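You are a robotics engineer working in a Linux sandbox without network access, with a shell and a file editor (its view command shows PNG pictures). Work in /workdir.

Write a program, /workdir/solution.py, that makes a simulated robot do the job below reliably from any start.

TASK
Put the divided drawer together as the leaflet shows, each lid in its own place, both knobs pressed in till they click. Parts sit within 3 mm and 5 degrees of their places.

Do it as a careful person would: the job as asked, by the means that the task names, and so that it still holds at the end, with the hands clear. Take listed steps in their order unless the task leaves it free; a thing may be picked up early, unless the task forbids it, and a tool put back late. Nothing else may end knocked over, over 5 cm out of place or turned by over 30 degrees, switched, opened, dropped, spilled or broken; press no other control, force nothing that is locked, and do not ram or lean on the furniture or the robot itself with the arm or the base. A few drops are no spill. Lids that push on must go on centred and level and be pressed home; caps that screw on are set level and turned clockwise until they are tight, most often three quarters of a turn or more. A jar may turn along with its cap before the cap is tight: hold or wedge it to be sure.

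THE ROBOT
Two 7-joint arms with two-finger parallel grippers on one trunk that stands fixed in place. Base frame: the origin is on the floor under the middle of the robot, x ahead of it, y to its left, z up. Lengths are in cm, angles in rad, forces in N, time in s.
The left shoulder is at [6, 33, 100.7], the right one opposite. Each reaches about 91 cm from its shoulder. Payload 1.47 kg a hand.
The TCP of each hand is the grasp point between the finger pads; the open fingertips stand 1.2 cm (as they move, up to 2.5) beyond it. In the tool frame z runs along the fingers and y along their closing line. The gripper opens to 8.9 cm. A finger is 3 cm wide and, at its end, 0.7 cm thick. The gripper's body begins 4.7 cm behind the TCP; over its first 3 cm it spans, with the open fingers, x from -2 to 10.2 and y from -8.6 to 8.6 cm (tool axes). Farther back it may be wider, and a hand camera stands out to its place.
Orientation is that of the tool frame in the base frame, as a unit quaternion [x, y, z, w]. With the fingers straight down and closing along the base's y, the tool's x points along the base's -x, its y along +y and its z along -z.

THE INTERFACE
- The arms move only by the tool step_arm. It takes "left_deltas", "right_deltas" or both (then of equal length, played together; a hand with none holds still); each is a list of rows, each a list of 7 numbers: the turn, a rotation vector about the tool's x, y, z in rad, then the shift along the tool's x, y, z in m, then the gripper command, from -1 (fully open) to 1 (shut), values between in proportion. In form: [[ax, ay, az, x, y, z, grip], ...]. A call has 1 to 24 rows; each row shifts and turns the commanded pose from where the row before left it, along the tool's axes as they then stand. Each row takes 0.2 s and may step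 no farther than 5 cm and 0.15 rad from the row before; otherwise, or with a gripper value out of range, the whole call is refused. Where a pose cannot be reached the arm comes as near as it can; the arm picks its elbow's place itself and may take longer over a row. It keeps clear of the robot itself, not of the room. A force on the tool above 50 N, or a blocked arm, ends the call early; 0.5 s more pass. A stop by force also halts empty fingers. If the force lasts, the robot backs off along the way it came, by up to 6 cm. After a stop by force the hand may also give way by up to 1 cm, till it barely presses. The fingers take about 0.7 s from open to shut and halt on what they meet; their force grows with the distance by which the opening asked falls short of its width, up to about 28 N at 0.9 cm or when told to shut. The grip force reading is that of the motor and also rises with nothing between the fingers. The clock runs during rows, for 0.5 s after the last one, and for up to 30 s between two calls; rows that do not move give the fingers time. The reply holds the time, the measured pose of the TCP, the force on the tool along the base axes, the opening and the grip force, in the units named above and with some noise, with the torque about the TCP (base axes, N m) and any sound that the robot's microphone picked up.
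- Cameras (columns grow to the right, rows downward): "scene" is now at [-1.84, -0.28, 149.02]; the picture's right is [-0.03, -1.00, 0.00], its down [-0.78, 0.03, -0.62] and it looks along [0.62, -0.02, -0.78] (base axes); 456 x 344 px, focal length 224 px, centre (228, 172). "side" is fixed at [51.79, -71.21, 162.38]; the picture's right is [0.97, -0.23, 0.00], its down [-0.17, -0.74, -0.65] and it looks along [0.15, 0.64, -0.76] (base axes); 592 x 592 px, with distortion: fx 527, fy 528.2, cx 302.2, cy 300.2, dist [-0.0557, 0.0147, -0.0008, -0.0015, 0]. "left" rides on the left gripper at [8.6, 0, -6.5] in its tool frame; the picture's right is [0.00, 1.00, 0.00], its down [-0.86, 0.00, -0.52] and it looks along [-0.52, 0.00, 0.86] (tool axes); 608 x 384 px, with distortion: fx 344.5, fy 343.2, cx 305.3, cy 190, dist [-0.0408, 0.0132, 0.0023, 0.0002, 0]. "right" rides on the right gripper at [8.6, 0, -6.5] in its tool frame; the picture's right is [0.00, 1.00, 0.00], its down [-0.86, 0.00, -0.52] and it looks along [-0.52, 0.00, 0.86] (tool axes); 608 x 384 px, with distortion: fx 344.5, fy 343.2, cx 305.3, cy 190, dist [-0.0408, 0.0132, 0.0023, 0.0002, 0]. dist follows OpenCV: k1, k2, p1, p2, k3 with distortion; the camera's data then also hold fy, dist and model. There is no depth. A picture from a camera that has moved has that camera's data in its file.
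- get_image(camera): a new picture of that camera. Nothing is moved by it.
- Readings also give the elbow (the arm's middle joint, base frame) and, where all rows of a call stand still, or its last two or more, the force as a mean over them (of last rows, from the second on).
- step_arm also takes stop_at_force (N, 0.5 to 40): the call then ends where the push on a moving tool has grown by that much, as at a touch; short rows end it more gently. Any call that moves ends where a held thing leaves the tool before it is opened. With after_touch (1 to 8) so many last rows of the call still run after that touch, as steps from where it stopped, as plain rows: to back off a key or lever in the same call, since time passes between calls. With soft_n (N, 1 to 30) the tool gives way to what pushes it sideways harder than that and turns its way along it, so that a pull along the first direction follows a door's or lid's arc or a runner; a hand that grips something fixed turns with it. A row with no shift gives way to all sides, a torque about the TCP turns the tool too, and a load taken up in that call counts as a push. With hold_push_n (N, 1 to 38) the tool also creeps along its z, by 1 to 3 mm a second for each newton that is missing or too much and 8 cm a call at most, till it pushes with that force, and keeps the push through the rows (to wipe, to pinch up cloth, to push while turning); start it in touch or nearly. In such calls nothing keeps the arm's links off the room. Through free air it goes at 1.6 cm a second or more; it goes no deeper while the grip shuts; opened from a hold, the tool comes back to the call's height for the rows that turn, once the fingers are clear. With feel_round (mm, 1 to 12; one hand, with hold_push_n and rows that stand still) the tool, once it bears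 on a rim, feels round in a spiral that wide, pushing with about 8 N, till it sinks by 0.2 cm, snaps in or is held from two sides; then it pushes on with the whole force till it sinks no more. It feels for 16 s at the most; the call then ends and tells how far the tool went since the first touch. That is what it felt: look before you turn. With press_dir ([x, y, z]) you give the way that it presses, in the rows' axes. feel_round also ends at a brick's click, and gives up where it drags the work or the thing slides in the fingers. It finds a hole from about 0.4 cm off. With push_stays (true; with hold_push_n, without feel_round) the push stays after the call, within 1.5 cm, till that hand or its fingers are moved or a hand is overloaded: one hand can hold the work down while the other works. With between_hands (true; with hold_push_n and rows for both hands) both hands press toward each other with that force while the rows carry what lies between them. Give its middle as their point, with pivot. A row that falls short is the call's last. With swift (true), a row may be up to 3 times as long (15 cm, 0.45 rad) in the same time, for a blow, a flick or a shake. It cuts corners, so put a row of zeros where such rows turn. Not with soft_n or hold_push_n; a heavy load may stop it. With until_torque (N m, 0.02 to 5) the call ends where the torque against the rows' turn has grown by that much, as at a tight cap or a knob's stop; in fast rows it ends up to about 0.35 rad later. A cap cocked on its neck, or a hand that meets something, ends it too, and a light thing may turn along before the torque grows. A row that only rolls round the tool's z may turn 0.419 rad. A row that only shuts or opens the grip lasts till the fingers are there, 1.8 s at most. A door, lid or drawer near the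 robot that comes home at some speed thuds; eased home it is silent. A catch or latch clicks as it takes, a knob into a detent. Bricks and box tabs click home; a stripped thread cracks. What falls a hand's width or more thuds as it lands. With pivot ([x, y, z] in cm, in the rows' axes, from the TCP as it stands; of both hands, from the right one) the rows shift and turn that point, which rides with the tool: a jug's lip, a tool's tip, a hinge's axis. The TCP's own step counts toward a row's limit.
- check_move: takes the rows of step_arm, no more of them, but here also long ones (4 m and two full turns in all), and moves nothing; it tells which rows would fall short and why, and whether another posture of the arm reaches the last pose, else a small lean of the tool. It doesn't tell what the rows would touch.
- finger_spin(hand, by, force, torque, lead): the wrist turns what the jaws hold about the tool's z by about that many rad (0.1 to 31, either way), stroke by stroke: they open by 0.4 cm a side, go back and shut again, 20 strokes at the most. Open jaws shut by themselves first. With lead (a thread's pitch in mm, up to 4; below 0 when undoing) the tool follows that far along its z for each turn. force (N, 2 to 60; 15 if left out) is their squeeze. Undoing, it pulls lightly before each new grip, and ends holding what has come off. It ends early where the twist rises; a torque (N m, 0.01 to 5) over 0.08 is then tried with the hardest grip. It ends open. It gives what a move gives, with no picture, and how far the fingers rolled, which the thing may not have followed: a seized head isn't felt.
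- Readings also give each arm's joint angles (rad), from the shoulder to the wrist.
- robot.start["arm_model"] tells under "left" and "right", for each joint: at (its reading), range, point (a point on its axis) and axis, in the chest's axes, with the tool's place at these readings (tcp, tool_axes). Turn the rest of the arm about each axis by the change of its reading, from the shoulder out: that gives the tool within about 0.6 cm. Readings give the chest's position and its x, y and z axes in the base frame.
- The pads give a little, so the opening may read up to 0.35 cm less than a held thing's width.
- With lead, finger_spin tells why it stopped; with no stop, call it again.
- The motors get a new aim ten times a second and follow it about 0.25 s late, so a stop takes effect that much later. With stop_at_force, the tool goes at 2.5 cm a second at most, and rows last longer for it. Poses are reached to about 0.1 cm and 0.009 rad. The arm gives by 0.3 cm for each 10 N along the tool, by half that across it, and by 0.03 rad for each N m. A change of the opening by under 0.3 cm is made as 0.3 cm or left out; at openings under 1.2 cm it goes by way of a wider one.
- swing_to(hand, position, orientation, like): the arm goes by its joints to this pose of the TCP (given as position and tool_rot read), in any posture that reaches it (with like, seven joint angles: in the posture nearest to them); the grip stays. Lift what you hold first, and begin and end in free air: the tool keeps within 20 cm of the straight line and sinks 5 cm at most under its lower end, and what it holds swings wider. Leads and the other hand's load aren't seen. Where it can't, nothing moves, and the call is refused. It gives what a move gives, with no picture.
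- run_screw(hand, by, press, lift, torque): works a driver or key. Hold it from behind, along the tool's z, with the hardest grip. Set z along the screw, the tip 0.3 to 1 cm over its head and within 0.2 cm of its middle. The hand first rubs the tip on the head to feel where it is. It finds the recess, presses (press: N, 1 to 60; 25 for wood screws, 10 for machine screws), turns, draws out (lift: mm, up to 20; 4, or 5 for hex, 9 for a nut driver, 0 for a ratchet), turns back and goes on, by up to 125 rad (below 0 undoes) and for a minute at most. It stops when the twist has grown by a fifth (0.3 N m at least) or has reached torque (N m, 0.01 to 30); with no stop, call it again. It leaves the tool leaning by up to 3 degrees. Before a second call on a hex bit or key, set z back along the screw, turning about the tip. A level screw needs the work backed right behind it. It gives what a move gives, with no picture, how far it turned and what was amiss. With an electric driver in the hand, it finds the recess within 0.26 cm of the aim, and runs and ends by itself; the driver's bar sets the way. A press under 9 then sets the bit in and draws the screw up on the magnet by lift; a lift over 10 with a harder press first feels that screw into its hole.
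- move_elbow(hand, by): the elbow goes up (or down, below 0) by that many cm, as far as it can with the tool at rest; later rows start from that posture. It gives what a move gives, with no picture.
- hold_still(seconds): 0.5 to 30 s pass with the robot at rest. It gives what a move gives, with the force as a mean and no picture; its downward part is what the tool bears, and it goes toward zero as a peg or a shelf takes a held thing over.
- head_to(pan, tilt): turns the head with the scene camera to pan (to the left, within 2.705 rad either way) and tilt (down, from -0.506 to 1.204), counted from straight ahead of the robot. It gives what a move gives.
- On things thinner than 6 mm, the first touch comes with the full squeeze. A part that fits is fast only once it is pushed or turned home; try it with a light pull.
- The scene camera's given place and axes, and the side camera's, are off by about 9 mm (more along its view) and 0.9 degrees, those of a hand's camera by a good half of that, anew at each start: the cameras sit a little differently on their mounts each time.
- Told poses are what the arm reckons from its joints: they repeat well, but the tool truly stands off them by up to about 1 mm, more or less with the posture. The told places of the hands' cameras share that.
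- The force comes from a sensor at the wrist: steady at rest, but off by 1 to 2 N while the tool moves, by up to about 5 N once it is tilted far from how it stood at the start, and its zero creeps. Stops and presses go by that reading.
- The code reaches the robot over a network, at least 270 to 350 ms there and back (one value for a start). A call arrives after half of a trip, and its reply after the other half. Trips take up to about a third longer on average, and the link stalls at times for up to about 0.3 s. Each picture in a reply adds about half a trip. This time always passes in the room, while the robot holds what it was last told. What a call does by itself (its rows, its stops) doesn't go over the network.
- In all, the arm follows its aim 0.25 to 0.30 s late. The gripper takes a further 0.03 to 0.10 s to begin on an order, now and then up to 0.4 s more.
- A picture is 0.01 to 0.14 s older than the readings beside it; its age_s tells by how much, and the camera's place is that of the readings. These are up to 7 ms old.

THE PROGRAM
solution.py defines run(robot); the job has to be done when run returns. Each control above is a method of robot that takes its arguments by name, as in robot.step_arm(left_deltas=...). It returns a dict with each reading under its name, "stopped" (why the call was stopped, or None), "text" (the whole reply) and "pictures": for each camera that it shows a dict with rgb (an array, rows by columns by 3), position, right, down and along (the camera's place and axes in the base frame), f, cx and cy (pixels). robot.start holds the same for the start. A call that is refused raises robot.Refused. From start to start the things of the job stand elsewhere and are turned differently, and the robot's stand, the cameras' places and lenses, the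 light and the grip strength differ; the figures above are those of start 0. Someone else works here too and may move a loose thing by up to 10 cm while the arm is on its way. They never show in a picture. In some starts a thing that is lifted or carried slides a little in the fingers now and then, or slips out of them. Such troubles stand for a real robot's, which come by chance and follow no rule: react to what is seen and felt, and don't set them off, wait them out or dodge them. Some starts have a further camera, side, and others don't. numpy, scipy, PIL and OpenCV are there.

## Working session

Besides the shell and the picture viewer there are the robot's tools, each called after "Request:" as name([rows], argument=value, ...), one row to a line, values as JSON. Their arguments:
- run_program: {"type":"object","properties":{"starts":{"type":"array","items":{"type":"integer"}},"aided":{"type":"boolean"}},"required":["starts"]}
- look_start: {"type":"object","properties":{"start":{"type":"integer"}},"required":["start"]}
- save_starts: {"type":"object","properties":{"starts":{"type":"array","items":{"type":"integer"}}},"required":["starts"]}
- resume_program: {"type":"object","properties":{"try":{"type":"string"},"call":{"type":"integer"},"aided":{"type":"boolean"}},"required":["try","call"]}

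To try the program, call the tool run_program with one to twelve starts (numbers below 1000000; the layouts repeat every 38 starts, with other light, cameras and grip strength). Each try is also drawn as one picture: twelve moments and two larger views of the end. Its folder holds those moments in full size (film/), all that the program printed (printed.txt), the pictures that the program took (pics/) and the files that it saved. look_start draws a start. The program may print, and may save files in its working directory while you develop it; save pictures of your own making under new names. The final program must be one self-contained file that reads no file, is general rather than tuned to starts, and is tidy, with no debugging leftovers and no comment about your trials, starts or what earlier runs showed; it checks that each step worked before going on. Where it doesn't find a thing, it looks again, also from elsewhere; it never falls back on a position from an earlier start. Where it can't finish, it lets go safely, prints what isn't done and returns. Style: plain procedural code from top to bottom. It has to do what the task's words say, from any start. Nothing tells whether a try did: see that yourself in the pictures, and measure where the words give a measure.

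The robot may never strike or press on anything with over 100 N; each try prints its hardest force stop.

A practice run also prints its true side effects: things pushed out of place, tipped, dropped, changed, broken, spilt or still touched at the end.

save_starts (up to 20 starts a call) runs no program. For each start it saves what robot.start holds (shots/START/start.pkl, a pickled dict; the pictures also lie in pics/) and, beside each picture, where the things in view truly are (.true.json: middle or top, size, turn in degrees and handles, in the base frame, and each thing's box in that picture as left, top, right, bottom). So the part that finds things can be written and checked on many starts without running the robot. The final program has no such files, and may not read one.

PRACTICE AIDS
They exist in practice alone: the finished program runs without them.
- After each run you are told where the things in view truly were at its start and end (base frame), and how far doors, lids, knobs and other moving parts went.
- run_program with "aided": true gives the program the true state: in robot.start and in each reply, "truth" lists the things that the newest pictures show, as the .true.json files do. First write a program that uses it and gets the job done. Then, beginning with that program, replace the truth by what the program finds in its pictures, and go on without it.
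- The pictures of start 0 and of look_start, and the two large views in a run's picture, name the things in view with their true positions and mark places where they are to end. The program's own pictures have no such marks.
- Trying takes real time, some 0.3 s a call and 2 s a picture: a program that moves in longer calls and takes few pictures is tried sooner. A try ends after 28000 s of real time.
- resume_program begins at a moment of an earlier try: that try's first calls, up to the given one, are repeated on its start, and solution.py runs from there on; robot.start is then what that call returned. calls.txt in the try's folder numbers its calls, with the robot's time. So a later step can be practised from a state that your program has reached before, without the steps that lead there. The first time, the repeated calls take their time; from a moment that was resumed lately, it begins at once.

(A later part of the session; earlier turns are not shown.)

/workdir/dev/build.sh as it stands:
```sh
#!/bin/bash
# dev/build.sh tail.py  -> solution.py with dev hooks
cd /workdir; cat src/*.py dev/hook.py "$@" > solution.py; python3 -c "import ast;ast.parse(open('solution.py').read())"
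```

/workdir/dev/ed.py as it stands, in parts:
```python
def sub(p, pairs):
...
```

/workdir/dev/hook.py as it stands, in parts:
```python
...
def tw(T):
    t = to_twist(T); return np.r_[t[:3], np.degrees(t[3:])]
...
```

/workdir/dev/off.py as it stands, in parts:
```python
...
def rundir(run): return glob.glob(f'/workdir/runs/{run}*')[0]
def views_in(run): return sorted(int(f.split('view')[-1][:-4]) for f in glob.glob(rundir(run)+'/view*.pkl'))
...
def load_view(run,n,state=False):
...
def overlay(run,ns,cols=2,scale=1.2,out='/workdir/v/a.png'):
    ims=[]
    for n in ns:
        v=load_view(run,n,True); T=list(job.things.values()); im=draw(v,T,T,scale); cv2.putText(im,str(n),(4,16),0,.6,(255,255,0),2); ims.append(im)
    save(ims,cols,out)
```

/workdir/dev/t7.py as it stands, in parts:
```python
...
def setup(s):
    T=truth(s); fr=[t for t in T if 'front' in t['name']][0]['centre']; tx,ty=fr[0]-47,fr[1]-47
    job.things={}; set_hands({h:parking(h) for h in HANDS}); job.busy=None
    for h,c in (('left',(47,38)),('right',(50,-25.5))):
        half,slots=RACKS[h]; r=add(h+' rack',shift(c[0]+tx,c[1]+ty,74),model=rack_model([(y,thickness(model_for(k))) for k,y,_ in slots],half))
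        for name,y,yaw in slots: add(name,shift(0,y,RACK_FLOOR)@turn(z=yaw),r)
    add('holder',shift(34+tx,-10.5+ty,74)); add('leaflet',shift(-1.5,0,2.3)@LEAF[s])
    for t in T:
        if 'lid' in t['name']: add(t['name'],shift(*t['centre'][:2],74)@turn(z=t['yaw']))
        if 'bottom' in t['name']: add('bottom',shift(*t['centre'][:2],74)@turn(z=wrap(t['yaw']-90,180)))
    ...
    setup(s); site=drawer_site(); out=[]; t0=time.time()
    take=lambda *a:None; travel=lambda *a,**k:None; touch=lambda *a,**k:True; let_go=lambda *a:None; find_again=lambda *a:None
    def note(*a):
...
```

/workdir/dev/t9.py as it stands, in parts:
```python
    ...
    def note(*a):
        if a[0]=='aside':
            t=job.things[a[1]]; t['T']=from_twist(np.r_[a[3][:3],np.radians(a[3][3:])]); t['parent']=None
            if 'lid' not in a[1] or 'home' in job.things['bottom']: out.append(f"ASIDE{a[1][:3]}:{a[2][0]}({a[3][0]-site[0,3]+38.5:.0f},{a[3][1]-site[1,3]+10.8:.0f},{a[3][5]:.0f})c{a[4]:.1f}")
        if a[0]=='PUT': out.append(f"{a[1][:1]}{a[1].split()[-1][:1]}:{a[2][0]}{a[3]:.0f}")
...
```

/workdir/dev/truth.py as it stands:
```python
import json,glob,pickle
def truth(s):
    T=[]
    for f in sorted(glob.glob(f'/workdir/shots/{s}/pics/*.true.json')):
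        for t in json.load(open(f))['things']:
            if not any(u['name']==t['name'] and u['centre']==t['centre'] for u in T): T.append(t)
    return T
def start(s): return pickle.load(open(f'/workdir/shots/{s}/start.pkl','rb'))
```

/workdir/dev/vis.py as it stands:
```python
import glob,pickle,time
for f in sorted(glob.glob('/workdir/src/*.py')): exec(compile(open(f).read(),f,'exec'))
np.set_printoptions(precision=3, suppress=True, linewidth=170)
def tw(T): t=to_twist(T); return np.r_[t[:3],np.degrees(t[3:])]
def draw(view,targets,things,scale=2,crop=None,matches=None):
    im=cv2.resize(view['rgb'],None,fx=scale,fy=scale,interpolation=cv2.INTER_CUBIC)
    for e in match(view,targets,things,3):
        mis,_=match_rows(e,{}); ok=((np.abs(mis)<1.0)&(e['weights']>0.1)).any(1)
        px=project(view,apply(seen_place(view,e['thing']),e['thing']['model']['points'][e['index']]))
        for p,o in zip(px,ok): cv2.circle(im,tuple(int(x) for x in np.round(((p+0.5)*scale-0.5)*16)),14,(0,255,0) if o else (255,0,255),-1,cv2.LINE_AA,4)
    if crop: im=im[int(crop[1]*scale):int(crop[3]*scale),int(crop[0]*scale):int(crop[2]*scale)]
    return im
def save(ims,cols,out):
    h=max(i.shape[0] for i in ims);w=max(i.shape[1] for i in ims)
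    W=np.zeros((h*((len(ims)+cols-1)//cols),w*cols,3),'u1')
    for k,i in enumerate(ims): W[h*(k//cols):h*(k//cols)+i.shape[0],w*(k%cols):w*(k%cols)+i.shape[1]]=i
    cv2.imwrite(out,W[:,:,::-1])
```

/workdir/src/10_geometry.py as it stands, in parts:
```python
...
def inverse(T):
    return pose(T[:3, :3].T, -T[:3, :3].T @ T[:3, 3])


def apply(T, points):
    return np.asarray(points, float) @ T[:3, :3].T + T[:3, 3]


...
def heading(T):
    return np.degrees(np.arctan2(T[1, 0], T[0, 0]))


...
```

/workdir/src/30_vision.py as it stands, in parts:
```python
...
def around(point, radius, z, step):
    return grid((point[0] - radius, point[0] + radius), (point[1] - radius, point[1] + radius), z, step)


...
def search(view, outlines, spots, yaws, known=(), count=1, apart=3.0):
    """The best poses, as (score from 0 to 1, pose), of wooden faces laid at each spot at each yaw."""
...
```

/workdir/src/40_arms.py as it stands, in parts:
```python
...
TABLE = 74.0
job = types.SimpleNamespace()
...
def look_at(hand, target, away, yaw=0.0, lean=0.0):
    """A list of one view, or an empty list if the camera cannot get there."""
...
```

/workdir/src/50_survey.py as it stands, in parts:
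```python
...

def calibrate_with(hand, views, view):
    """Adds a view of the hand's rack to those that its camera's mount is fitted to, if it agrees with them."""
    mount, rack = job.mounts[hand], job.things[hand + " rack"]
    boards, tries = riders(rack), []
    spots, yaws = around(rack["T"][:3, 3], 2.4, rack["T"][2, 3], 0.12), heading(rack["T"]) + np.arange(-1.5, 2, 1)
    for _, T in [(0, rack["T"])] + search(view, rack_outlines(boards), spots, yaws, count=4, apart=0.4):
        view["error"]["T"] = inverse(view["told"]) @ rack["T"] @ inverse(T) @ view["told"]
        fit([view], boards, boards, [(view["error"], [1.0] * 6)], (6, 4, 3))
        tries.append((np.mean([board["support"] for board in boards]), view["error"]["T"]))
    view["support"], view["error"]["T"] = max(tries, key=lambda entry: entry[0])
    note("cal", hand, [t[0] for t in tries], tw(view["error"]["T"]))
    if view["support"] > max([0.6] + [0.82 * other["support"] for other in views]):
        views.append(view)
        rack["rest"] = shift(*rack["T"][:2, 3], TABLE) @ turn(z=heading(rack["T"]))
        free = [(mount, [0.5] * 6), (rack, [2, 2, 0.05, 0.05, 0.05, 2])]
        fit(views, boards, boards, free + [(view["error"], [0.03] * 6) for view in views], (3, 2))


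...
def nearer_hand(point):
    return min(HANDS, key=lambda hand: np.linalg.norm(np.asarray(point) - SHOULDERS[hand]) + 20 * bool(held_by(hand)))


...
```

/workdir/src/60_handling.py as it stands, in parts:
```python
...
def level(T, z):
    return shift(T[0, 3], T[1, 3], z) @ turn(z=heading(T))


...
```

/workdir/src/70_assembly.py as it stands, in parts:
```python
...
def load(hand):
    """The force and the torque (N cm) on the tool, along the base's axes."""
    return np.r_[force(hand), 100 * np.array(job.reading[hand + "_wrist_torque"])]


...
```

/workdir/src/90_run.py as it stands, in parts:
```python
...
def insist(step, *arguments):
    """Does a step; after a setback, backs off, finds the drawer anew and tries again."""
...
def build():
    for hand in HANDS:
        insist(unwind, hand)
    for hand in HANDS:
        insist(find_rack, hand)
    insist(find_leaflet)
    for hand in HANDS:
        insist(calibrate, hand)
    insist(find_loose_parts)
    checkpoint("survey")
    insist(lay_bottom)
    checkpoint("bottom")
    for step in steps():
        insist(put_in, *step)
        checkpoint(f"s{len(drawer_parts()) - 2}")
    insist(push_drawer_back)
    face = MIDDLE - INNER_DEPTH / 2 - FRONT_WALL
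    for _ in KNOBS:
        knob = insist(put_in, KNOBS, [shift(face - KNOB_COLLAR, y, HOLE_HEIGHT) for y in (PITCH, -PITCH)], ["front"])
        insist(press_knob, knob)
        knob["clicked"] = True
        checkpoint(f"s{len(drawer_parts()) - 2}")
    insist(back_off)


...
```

```bash
cd /workdir; cat src/30_vision.py; grep -n "leaflet\|spot bottom\|spot holder\|CHECKPOINT survey" runs/024_start106/log.txt | head; python3 - <<'E'
exec(open('/workdir/dev/off.py').read())
print(views_in('024_start106')[:30])
E
```

```text
# ---------------------------------------------------------------- fitting models to pictures
# A body is a dict: its pose T in its parent's frame (a body, a hand's name or None) and a model.

CAMERA_MOUNT = pose(np.array([[0, 1, 0], [-0.8557, 0, -0.5175], [-0.5175, 0, 0.8557]]).T, [8.6, 0, -6.5])


def body(name, model, T, parent=None):
    return dict(name=name, model=model, T=T, parent=parent)


def chain(thing):
    """The thing and the bodies that it rides on, and the hand (or None) that they all hang on."""
    links = []
    while isinstance(thing, dict):
        links.append(thing)
        thing = thing["parent"]
    return links, thing


def place_of(thing, hands=None):
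    links, hand = chain(thing)
    T = hands[hand] if hand else np.eye(4)
    for link in reversed(links):
        T = T @ link["T"]
    return T


def make_view(picture, mount, hands, hand=None, hiding=()):
    """A picture made ready for fitting. `mount` is the correction of its camera's told pose."""
    axes = np.array([picture["right"], picture["down"], picture["along"]], float).T
    told = pose(Rotation.from_matrix(axes).as_matrix(), picture["position"])
    smooth = cv2.GaussianBlur(picture["rgb"].astype(np.float32), (0, 0), 0.8)
    grey = smooth.mean(2, keepdims=True)
    colour = np.concatenate([grey, smooth[..., :1] - smooth[..., 2:], smooth[..., 1:2] - grey], 2)
    colour[..., 1] *= 0.6
    slopes = [cv2.Sobel(colour, cv2.CV_32F, *order, ksize=3, scale=1 / 8) for order in ((1, 0), (0, 1))]
    noise = np.median(np.linalg.norm(slopes[0], axis=2))
    return dict(rgb=picture["rgb"], slopes=slopes, noise=max(noise, 0.5), told=told, hand=hand, hands=hands,
                mount=mount, error=dict(body("error", None, np.eye(4)), rest=np.eye(4)), hiding=list(hiding),
                focal=np.array([picture["f"], picture.get("fy", picture["f"])]),
                centre=np.array([picture["cx"], picture["cy"]]) - 0.5,
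                dist=np.array(picture.get("dist", np.zeros(5)), float))


def camera_of(view):
    return view["told"] @ view["error"]["T"] @ view["mount"]["T"]


def seen_place(view, thing):
    """The thing's pose in the camera's frame. What the camera's own hand holds shares its error."""
    if view["hand"] and chain(thing)[1] == view["hand"]:
        return inverse(view["told"] @ view["mount"]["T"]) @ place_of(thing, view["hands"])
    return inverse(camera_of(view)) @ place_of(thing, view["hands"])


def project(view, points):
    """Pixels of points given in the camera's frame."""
    xy = np.clip(points[..., :2] / np.maximum(points[..., 2:], 0.5), -1.6, 1.6)
    x, y = xy[..., 0], xy[..., 1]
    k1, k2, p1, p2, k3 = view["dist"]
    r2 = x * x + y * y
    gain = 1 + r2 * (k1 + r2 * (k2 + r2 * k3))
    bent = np.stack([x * gain + 2 * p1 * x * y + p2 * (r2 + 2 * x * x),
                     y * gain + p1 * (r2 + 2 * y * y) + 2 * p2 * x * y], -1)
    return bent * view["focal"] + view["centre"]


def in_picture(view, pixels, margin=3):
    height, width = view["rgb"].shape[:2]
    return ((pixels >= margin) & (pixels <= [width - 1 - margin, height - 1 - margin])).all(-1)


def sample(image, pixels):
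    flat = pixels.reshape(-1, 2).astype(np.float32)
    flat = np.r_[flat, np.zeros((-len(flat) % 1024, 2), np.float32)].reshape(-1, 1024, 2)
    values = cv2.remap(image, flat, None, cv2.INTER_LINEAR).reshape(-1, *image.shape[2:])
    return values[:pixels.size // 2].reshape(pixels.shape[:-1] + image.shape[2:])


def crosses(faces, eye, points):
    """Whether the line from each point to the eye runs through one of the convex pieces."""
    near = (faces[..., :3] @ points.T + faces[..., 3:] + 0.004).astype(np.float32)
    far = (faces[..., :3] @ eye + faces[..., 3] + 0.004).astype(np.float32)[..., None]
    share = near / np.where(near == far, 1e-9, near - far)
    enters = np.where(near > 0, np.where(far > 0, 2, share), 0).max(1)
    leaves = np.where((near <= 0) & (far > 0), share, 1).min(1)
    return (enters < leaves).any(0)


def hidden(view, points, things):
    """Which points (camera frame) lie behind any of the things."""
    result = np.zeros(len(points), bool)
    for thing in list(things) + view["hiding"]:
        model, back = thing["model"], inverse(seen_place(view, thing))
        local = apply(back, points)
        bounds = np.c_[np.r_[np.eye(3), -np.eye(3)], np.r_[-model["high"], model["low"]] - 0.01]
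        open_ = np.flatnonzero(~result & crosses(bounds[None], back[:3, 3], local))
        if len(open_):
            result[open_] = crosses(model["faces"], back[:3, 3], local[open_])
    return result


def edge_points(view, thing, things, step=4.0):
    """The thing's edge points that the camera sees, about `step` pixels apart: indices, pixels, normals."""
    model, T = thing["model"], seen_place(view, thing)
    points = apply(T, model["points"])
    pixels = project(view, points)
    rounded = "normals" in model
    if rounded:
        normals, rays = model["normals"] @ T[:3, :3].T, points / np.linalg.norm(points, axis=1, keepdims=True)
    tangents = np.cross(normals, rays) if rounded else model["tangents"] @ T[:3, :3].T
    along = project(view, points + 0.02 * tangents) - pixels
    scale = np.linalg.norm(along, axis=1) / 0.02
    if rounded:
        chosen = np.abs((normals * rays).sum(1)) < 0.07
    else:
        chosen = np.arange(len(points)) % np.clip(np.round(step / (0.22 * scale + 1e-6)), 1, 6) == 0
    index = np.flatnonzero(chosen & (points[:, 2] > 2) & in_picture(view, pixels)
                           & (scale * points[:, 2] > 0.2 * view["focal"][0]))
    index = index[~hidden(view, points[index], things)]
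    return index, pixels[index], along[index][:, ::-1] * [1, -1] / (0.02 * scale[index, None])


def edge_strength(view, pixels, normals):
    """The picture's slope across edges with the given normals, less what runs the wrong way."""
    gx, gy = (sample(slope, pixels) for slope in view["slopes"])
    across = np.linalg.norm(gx * normals[..., :1] + gy * normals[..., 1:], axis=-1)
    lengthwise = np.linalg.norm(gx * normals[..., 1:] - gy * normals[..., :1], axis=-1)
    return across, lengthwise


def find_edges(view, pixels, normals, reach):
    """The three likeliest edges on each normal: offsets in pixels, and weights from 0 to 1."""
    offsets = np.arange(-np.ceil(reach) - 1, np.ceil(reach) + 1.1, 1.0)
    beside = normals[:, None, None, ::-1] * [1, -1] * np.array([-1.0, 0.0, 1.0])[:, None]
    spots = pixels[:, None, None] + normals[:, None, None] * offsets[:, None, None] + beside
    across, lengthwise = (a.mean(2) for a in edge_strength(view, spots, normals[:, None, None]))
    left, middle, right = across[:, :-2], across[:, 1:-1], across[:, 2:]
    peak = (middle > left) & (middle >= right) & (middle > 1.5 * lengthwise[:, 1:-1])
    over = np.maximum(middle / view["noise"] - 2.0, 0)
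    weight = peak * over ** 2 / (over ** 2 + 16)
    exact = offsets[1:-1] + 0.5 * (right - left) / np.maximum(2 * middle - left - right, 1e-6) * peak
    best = np.argsort(-weight * np.exp(-0.5 * (exact / reach) ** 2), 1)[:, :3]
    return np.take_along_axis(exact, best, 1), np.take_along_axis(weight, best, 1)


def match(view, targets, things, reach):
    """Candidate picture edges for the seen edge points of each target."""
    seen = [(thing, *edge_points(view, thing, things)) for thing in targets]
    seen = [entry for entry in seen if len(entry[1])]
    if not seen:
        return []
    all_pixels, all_normals = (np.vstack([entry[k] for entry in seen]) for k in (2, 3))
    matches = []
    for thing, index, pixels, normals in seen:
        gap = all_pixels[None].astype(np.float32) - pixels[:, None].astype(np.float32)
        across = np.abs(gap[..., 0] * normals[:, :1] + gap[..., 1] * normals[:, 1:])
        lengthwise = np.abs(gap[..., 0] * normals[:, 1:] - gap[..., 1] * normals[:, :1])
        crowded = ((across > 0.8) & (across < 3.5) & (lengthwise < 4) & (np.abs(normals @ all_normals.T) > 0.9)).any(1)
        offsets, weights = find_edges(view, pixels, normals, reach)
        edges = thing["model"]["edges"][index]
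        trust = np.where(crowded, 0.15, 1.0) / np.sqrt(1 + np.bincount(edges)[edges] / 4)
        matches.append(dict(view=view, thing=thing, index=index, normals=normals, trust=trust, weights=weights,
                            found=(pixels * normals).sum(1)[:, None] + offsets))
    return matches


def match_rows(entry, columns):
    """A match's misses in pixels, and how they change with the twists of the bodies in `columns`."""
    view, thing, normals = entry["view"], entry["thing"], entry["normals"]
    points = apply(seen_place(view, thing), thing["model"]["points"][entry["index"]])
    misses = entry["found"] - (project(view, points) * normals).sum(1)[:, None]
    pull = np.c_[normals, -(normals * points[:, :2]).sum(1) / points[:, 2]] * view["focal"][0] / points[:, 2:]
    links, hand = chain(thing)
    movers = [(link, seen_place(view, link), 1) for link in links] + [(view["mount"], np.eye(4), -1)]
    if not (hand and hand == view["hand"]):
        movers.append((view["error"], inverse(view["mount"]["T"]), -1))
    rows = np.zeros((len(points), 6 * len(columns)))
    for mover, T, sign in movers:
        if id(mover) in columns:
            local = pull @ T[:3, :3]
            k = 6 * columns[id(mover)]
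            rows[:, k:k + 6] = sign * np.c_[local, np.cross(apply(inverse(T), points), local)]
    return misses, rows


def fit(views, targets, things, free, reaches=(6, 3, 2)):
    """Moves the free bodies until the targets' edges lie on the pictures' edges.

    `free` lists (body, spread): how far it may be off along and about its own axes (cm, degrees).
    Each target is left with "seen", the number of its edge points in sight, "support", the share of them
    that were found, and "detail", that share with short edges counting as much as long ones.
    """
    columns = {id(mover): k for k, (mover, _) in enumerate(free)}
    priors = [mover.get("rest", mover["T"]).copy() for mover, _ in free]
    stiffness = np.concatenate([np.maximum(np.r_[s[:3], np.radians(s[3:])], 1e-5) ** -2.0 for _, s in free])
    for reach in reaches:
        matches = [entry for view in views for entry in match(view, targets, things, reach + 1)]
        for width in np.geomspace(0.6 * reach, max(0.25 * reach, 0.6), 4):
            normal = np.diag(stiffness)
            gradient = -stiffness * np.concatenate([to_twist(inverse(prior) @ mover["T"])
                                                    for prior, (mover, _) in zip(priors, free)])
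            for entry in matches:
                misses, rows = match_rows(entry, columns)
                likely = entry["weights"] * np.exp(-0.5 * (misses / width) ** 2)
                weights = likely / (likely.sum(1, keepdims=True) + 0.15) * entry["trust"][:, None] / 0.5 ** 2
                normal += rows.T @ (rows * weights.sum(1)[:, None])
                gradient += rows.T @ (weights * misses).sum(1)
            for (mover, _), twist in zip(free, np.linalg.solve(normal, gradient).reshape(-1, 6)):
                mover["T"] = mover["T"] @ from_twist(twist)
    for thing in targets:
        own = [entry for entry in matches if entry["thing"] is thing]
        thing["seen"], thing["support"], thing["detail"] = 0, 0.0, 0.0
        if own:
            hits = np.concatenate([((np.abs(match_rows(entry, {})[0]) < 1.2) & (entry["weights"] > 0.1)).any(1) for entry in own])
            edges = np.concatenate([thing["model"]["edges"][entry["index"]] for entry in own])
            thing["seen"], thing["support"] = len(hits), hits.mean()
            thing["detail"] = np.average(hits, weights=1 / np.bincount(edges)[edges])
    spreads = np.sqrt(np.diag(np.linalg.inv(normal))).reshape(-1, 6)
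    for (mover, _), spread in zip(free, spreads):
        mover["spread"] = np.r_[spread[:3], np.degrees(spread[3:])]
    return matches


# ---------------------------------------------------------------- searching pictures

def grid(xs, ys, z, step):
    x, y = np.meshgrid(np.arange(xs[0], xs[1] + 0.01, step), np.arange(ys[0], ys[1] + 0.01, step))
    return np.c_[x.ravel(), y.ravel(), np.full(x.size, z)]


def around(point, radius, z, step):
    return grid((point[0] - radius, point[0] + radius), (point[1] - radius, point[1] + radius), z, step)


def pixels_of(view, points):
    return project(view, apply(inverse(camera_of(view)), points))


def wood_mask(view, pale=2.5):
    """What is warmer in colour than the grey mat, or `pale` times as bright."""
    smooth = cv2.GaussianBlur(view["rgb"].astype(np.float32), (0, 0), 1.2) + 8
    red, warmth = smooth[..., 0], np.log(smooth[..., 0] / smooth[..., 2])
    warm = warmth > np.percentile(warmth[::4, ::4], 15) + 0.15
    return (warm | (red > min(235, pale * np.median(red[~warm])))).astype(np.float32)


def covered_mask(view, things):
    """What the given things, the fingers and the picture's border hide."""
    mask = np.zeros(view["rgb"].shape[:2], np.float32)
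    for thing in list(things) + view["hiding"]:
        T = seen_place(view, thing)
        for piece in thing["model"]["pieces"]:
            corners = apply(T, piece)
            if corners[:, 2].min() > 0.5:
                cv2.fillConvexPoly(mask, cv2.convexHull(np.round(project(view, corners)).astype(np.int32)), 1.0)
    return cv2.dilate(mask, np.ones((3, 3), np.uint8))


def face_outline(model, T=np.eye(4), count=12):
    """Points and tangents round the top of the model's bounds, as it stands at T, and points on that face."""
    corners = apply(T, np.vstack(model["pieces"][:model.get("main")]))
    low, high = corners.min(0), corners.max(0)
    middle, half = np.r_[(low[:2] + high[:2]) / 2, high[2]], (high - low) / 2 * [1, 1, 0]
    points, tangents = [], []
    for along, across in ((0, 1), (1, 0)):
        shares = np.linspace(-0.85, 0.85, int(np.clip(count * half[along] / half.max(), 3, count)))
        for sign in (-1, 1):
            points.append(middle + np.outer(shares, np.eye(3)[along] * half) + sign * np.eye(3)[across] * half)
            tangents.append(np.tile(np.eye(3)[along], (len(shares), 1)))
    inset = np.maximum(half - 0.7, 0)
    return np.vstack(points), np.vstack(tangents), middle + inset * [[0, 0, 0], [1, 1, 0], [-1, -1, 0], [1, -1, 0], [-1, 1, 0]]


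def search(view, outlines, spots, yaws, known=(), count=1, apart=3.0):
    """The best poses, as (score from 0 to 1, pose), of wooden faces laid at each spot at each yaw."""
    points, tangents, inside = (np.vstack(part) for part in zip(*outlines))
    seen = 1 - covered_mask(view, known)
    bare = seen * (1 - wood_mask(view, 1.3))
    found = []
    spots = spots[in_picture(view, pixels_of(view, spots), -20)]
    for yaw in yaws:
        T, left = turn(z=yaw), spots
        for point in apply(T, inside):
            left = left[sample(bare, pixels_of(view, left + point)) < 0.9] if len(left) else left
        left = left[sample(seen, pixels_of(view, left[:, None] + apply(T, points))).mean(1) > 0.55] if len(left) else left
        if not len(left):
            continue
        pixels = pixels_of(view, left[:, None] + apply(T, points))
        along = pixels_of(view, left[:, None] + apply(T, points + 0.1 * tangents)) - pixels
        along /= np.linalg.norm(along, axis=2, keepdims=True) + 1e-9
        across, lengthwise = edge_strength(view, pixels, along[..., ::-1] * [1, -1])
        weights = sample(seen, pixels)
        scores = (np.clip((across - lengthwise) / (5 * view["noise"]), 0, 1) * weights).sum(1) / (
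            0.8 * weights.sum(1) + 0.2 * len(points))
        found += [(scores[k], shift(*left[k]) @ T) for k in np.argsort(-scores)[:60 * count]]
    best = []
    for score, T in sorted(found, key=lambda entry: -entry[0]):
        if len(best) < count and all(distance(T, other) > apart for _, other in best):
            best.append((score, T))
    return best


7:[17] leaflet 0.972 [80.032 -1.133 75.028  0.143  0.206  1.96 ] 0.979
24:[45] spot holder 0.97 [ 54.052 -20.688  74.011   0.034   0.011   0.206] 0.94 140 143 176
25:[45] spot holder 0.87 [ 47.204 -48.01   73.993   0.     -0.012  -0.018] 0.3 137 98 176
29:[49] spot bottom 0.92 [ 60.664   2.007  74.018   0.062   0.052 -84.087] 0.99 225 321 321
30:[49] spot bottom 0.7 [ 57.294   1.654  74.016   0.055   0.045 -84.004] 0.55 241 201 287
32:[49] CHECKPOINT survey cpu 29.146 robot time 126.0
39:[72] spot bottom 1.0 [ 60.611   2.064  74.045   0.002  -0.003 -84.432] 1.0 262 371 472
40:[72] spot bottom 0.64 [ 67.826   2.766  74.027  -0.015   0.013 -84.432] 0.49 184 260 261
43:[80] spot bottom 1.0 [59.254 -6.496 74.049 -0.004  0.004 71.473] 0.95 262 423 472
44:[80] spot bottom 0.66 [68.252 -9.512 74.027  0.023  0.018 71.47 ] 0.53 170 232 233
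[5, 7, 11, 13, 19, 21, 23, 25, 27, 29, 33, 35, 37, 39, 41, 43, 45, 47, 49, 55, 61, 70, 72, 80, 88, 95, 103, 110, 118, 125]
```

```bash
cd /workdir; python3 - <<'E'
exec(open('/workdir/dev/off.py').read())
overlay('024_start106',[45,47,49,72],scale=1.0)
E
```

```text
(no output)
```

View /workdir/v/a.png

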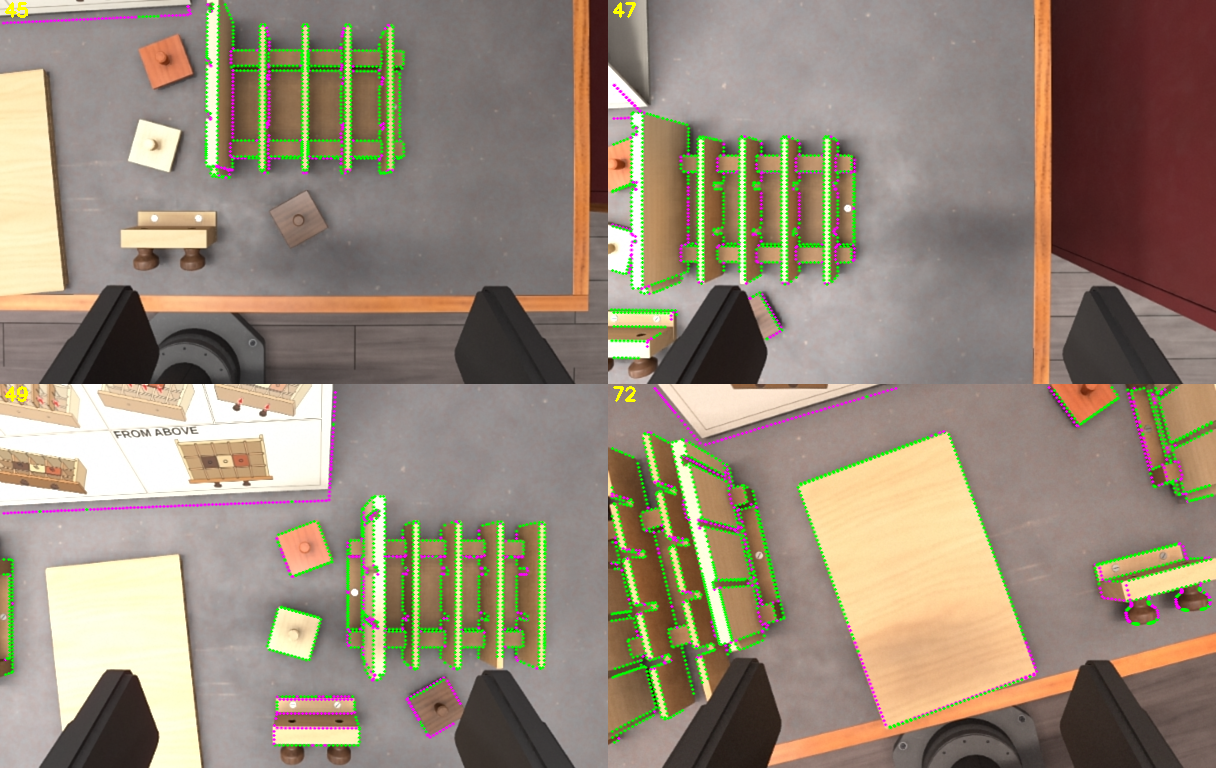

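```bash
cd /workdir; cat dev/ed.py; python3 - <<'E'
exec(open('/workdir/dev/ed.py').read())
sub(50,[('''def calibrate_with(hand''','''def measure_leaflet():
    """A hand's camera places the leaflet's foot more truly than the head's."""
    leaflet = job.things["leaflet"]
    foot, model = level(leaflet["T"], TABLE), leaflet["model"]
    low = np.flatnonzero(model["points"][:, 2] < 9)[::6]
    outline = (model["points"][low], model["tangents"][low], np.zeros((0, 3)))
    for view in look_at(nearer_hand(foot[:3, 3]), apply(foot, [-3, 0, 0]), 44):
        for score, T in search(view, [outline], around(foot[:3, 3], 5, TABLE, 0.2), heading(foot) + np.arange(-3, 3.1, 0.75)):
            note("leaflet foot", score, tw(inverse(leaflet["T"]) @ T))
            if score > 0.75:
                leaflet["T"] = T


def calibrate_with(hand''')])
sub(90,[('''    insist(find_loose_parts)''','''    insist(measure_leaflet)
    insist(find_loose_parts)''')])
E
python3 - <<'E'
exec(open('/workdir/dev/off.py').read())
ims=[]
for run in ('024_start106','024_start81','024_start76','024_start92'):
    ck=pickle.load(open(rundir(run)+'/ck_survey.pkl','rb'))[0]
    n=[m for m in views_in(run) if m<=ck][-1]
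    v=load_view(run,n,True); look_at=lambda *a:[v]
    t0=time.time(); measure_leaflet(); print(time.time()-t0)
    T=list(job.things.values()); ims.append(draw(v,[job.things['leaflet']],T,1.0))
save(ims,2,'/workdir/v/a.png')
E
```

```text
def sub(p, pairs):
    p='/workdir/src/'+[f for f in __import__('os').listdir('/workdir/src') if f.startswith(str(p))][0]
    s=open(p).read()
    for a,b in pairs:
        if isinstance(a,tuple):
            assert s.count(a[0])==1,(p,a[0],s.count(a[0]))
            i=s.index(a[0]); j=s.index(a[1],i) if a[1] else len(s); s=s[:i]+b+s[j:]
        else:
            assert s.count(a)==1,(p,a,s.count(a))
            s=s.replace(a,b)
    open(p,'w').write(s)
[0] leaflet foot 0.955 [ 1.403 -0.051 -1.023 -0.148 -0.202  0.75 ]
0.581153154373169
[0] leaflet foot 0.119 [-5.151 -4.851 -1.626 -0.118  0.102  0.75 ]
0.05784034729003906
[0] leaflet foot 0.936 [ 2.325  0.921 -1.363 -0.302  0.119 -2.25 ]
0.5675070285797119
[0] leaflet foot 0.941 [ 0.64   0.552 -1.198 -0.174  0.054 -0.75 ]
0.5094971656799316
```

View /workdir/v/a.png

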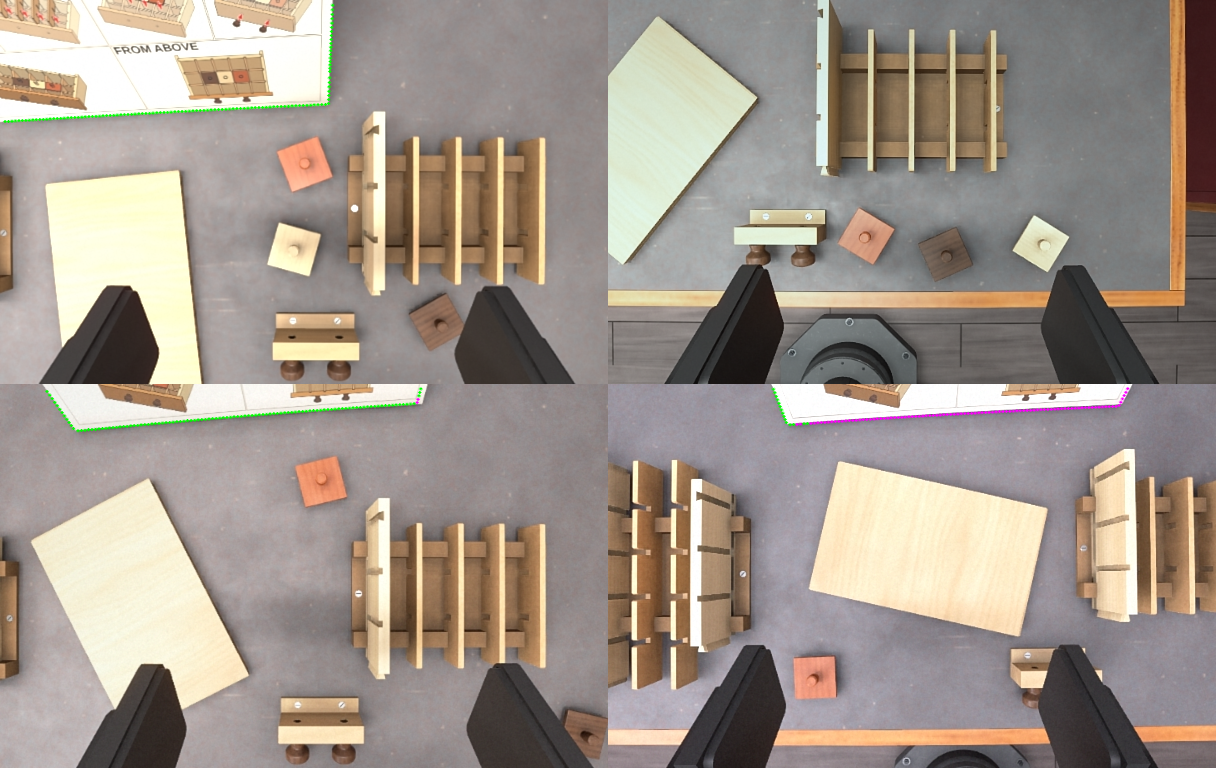

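```bash
cd /workdir; sed -i 's/shift(-1.5,0,2.3)@LEAF/shift(1.5,0,0)@LEAF/; s/let_go=lambda \*a:None; find_again/let_go=lambda *a:None; set_down=lambda *a:None; find_again/' dev/t7.py; python3 dev/t9.py 7 30 8 16; dev/build.sh dev/r0.py; python3 -m pyflakes solution.py 2>&1 | head
```

```text
7 2s ls:l0 rs:r0 bb:l1 ff:l0 l1:l0 l2:l1 s1:r0 s2:r0 s3:r0 s4:r0 ml:r0 wl:r0 cl:l3 lk:r1 rk:r1
30 3s ls:l0 rs:r0 bb:l1 ff:l0 l1:l0 l2:l0 s1:r0 s2:r0 s3:r0 s4:r0 ml:l0 wl:r0 cl:r1 lk:r1 rk:r1
8 3s ls:l0 rs:r0 bb:l1 ff:l0 l1:l0 l2:l0 s1:r0 s2:r0 s3:r0 s4:r0 ml:r0 wl:r0 cl:r0 lk:r1 rk:r1
16 6s ls:l0 rs:r2 bb:l1 ff:l1 l1:l1 l2:l1 ASIDEsho:l(37,36,90)c6.1 s1:l1 ASIDEsho:r(48,-9,0)c2.1 s2:l3 s3:r4 s4:r3 ml:r5 wl:r6 cl:l2 lk:l1 rk:l1
python3.13: No module named pyflakes
```

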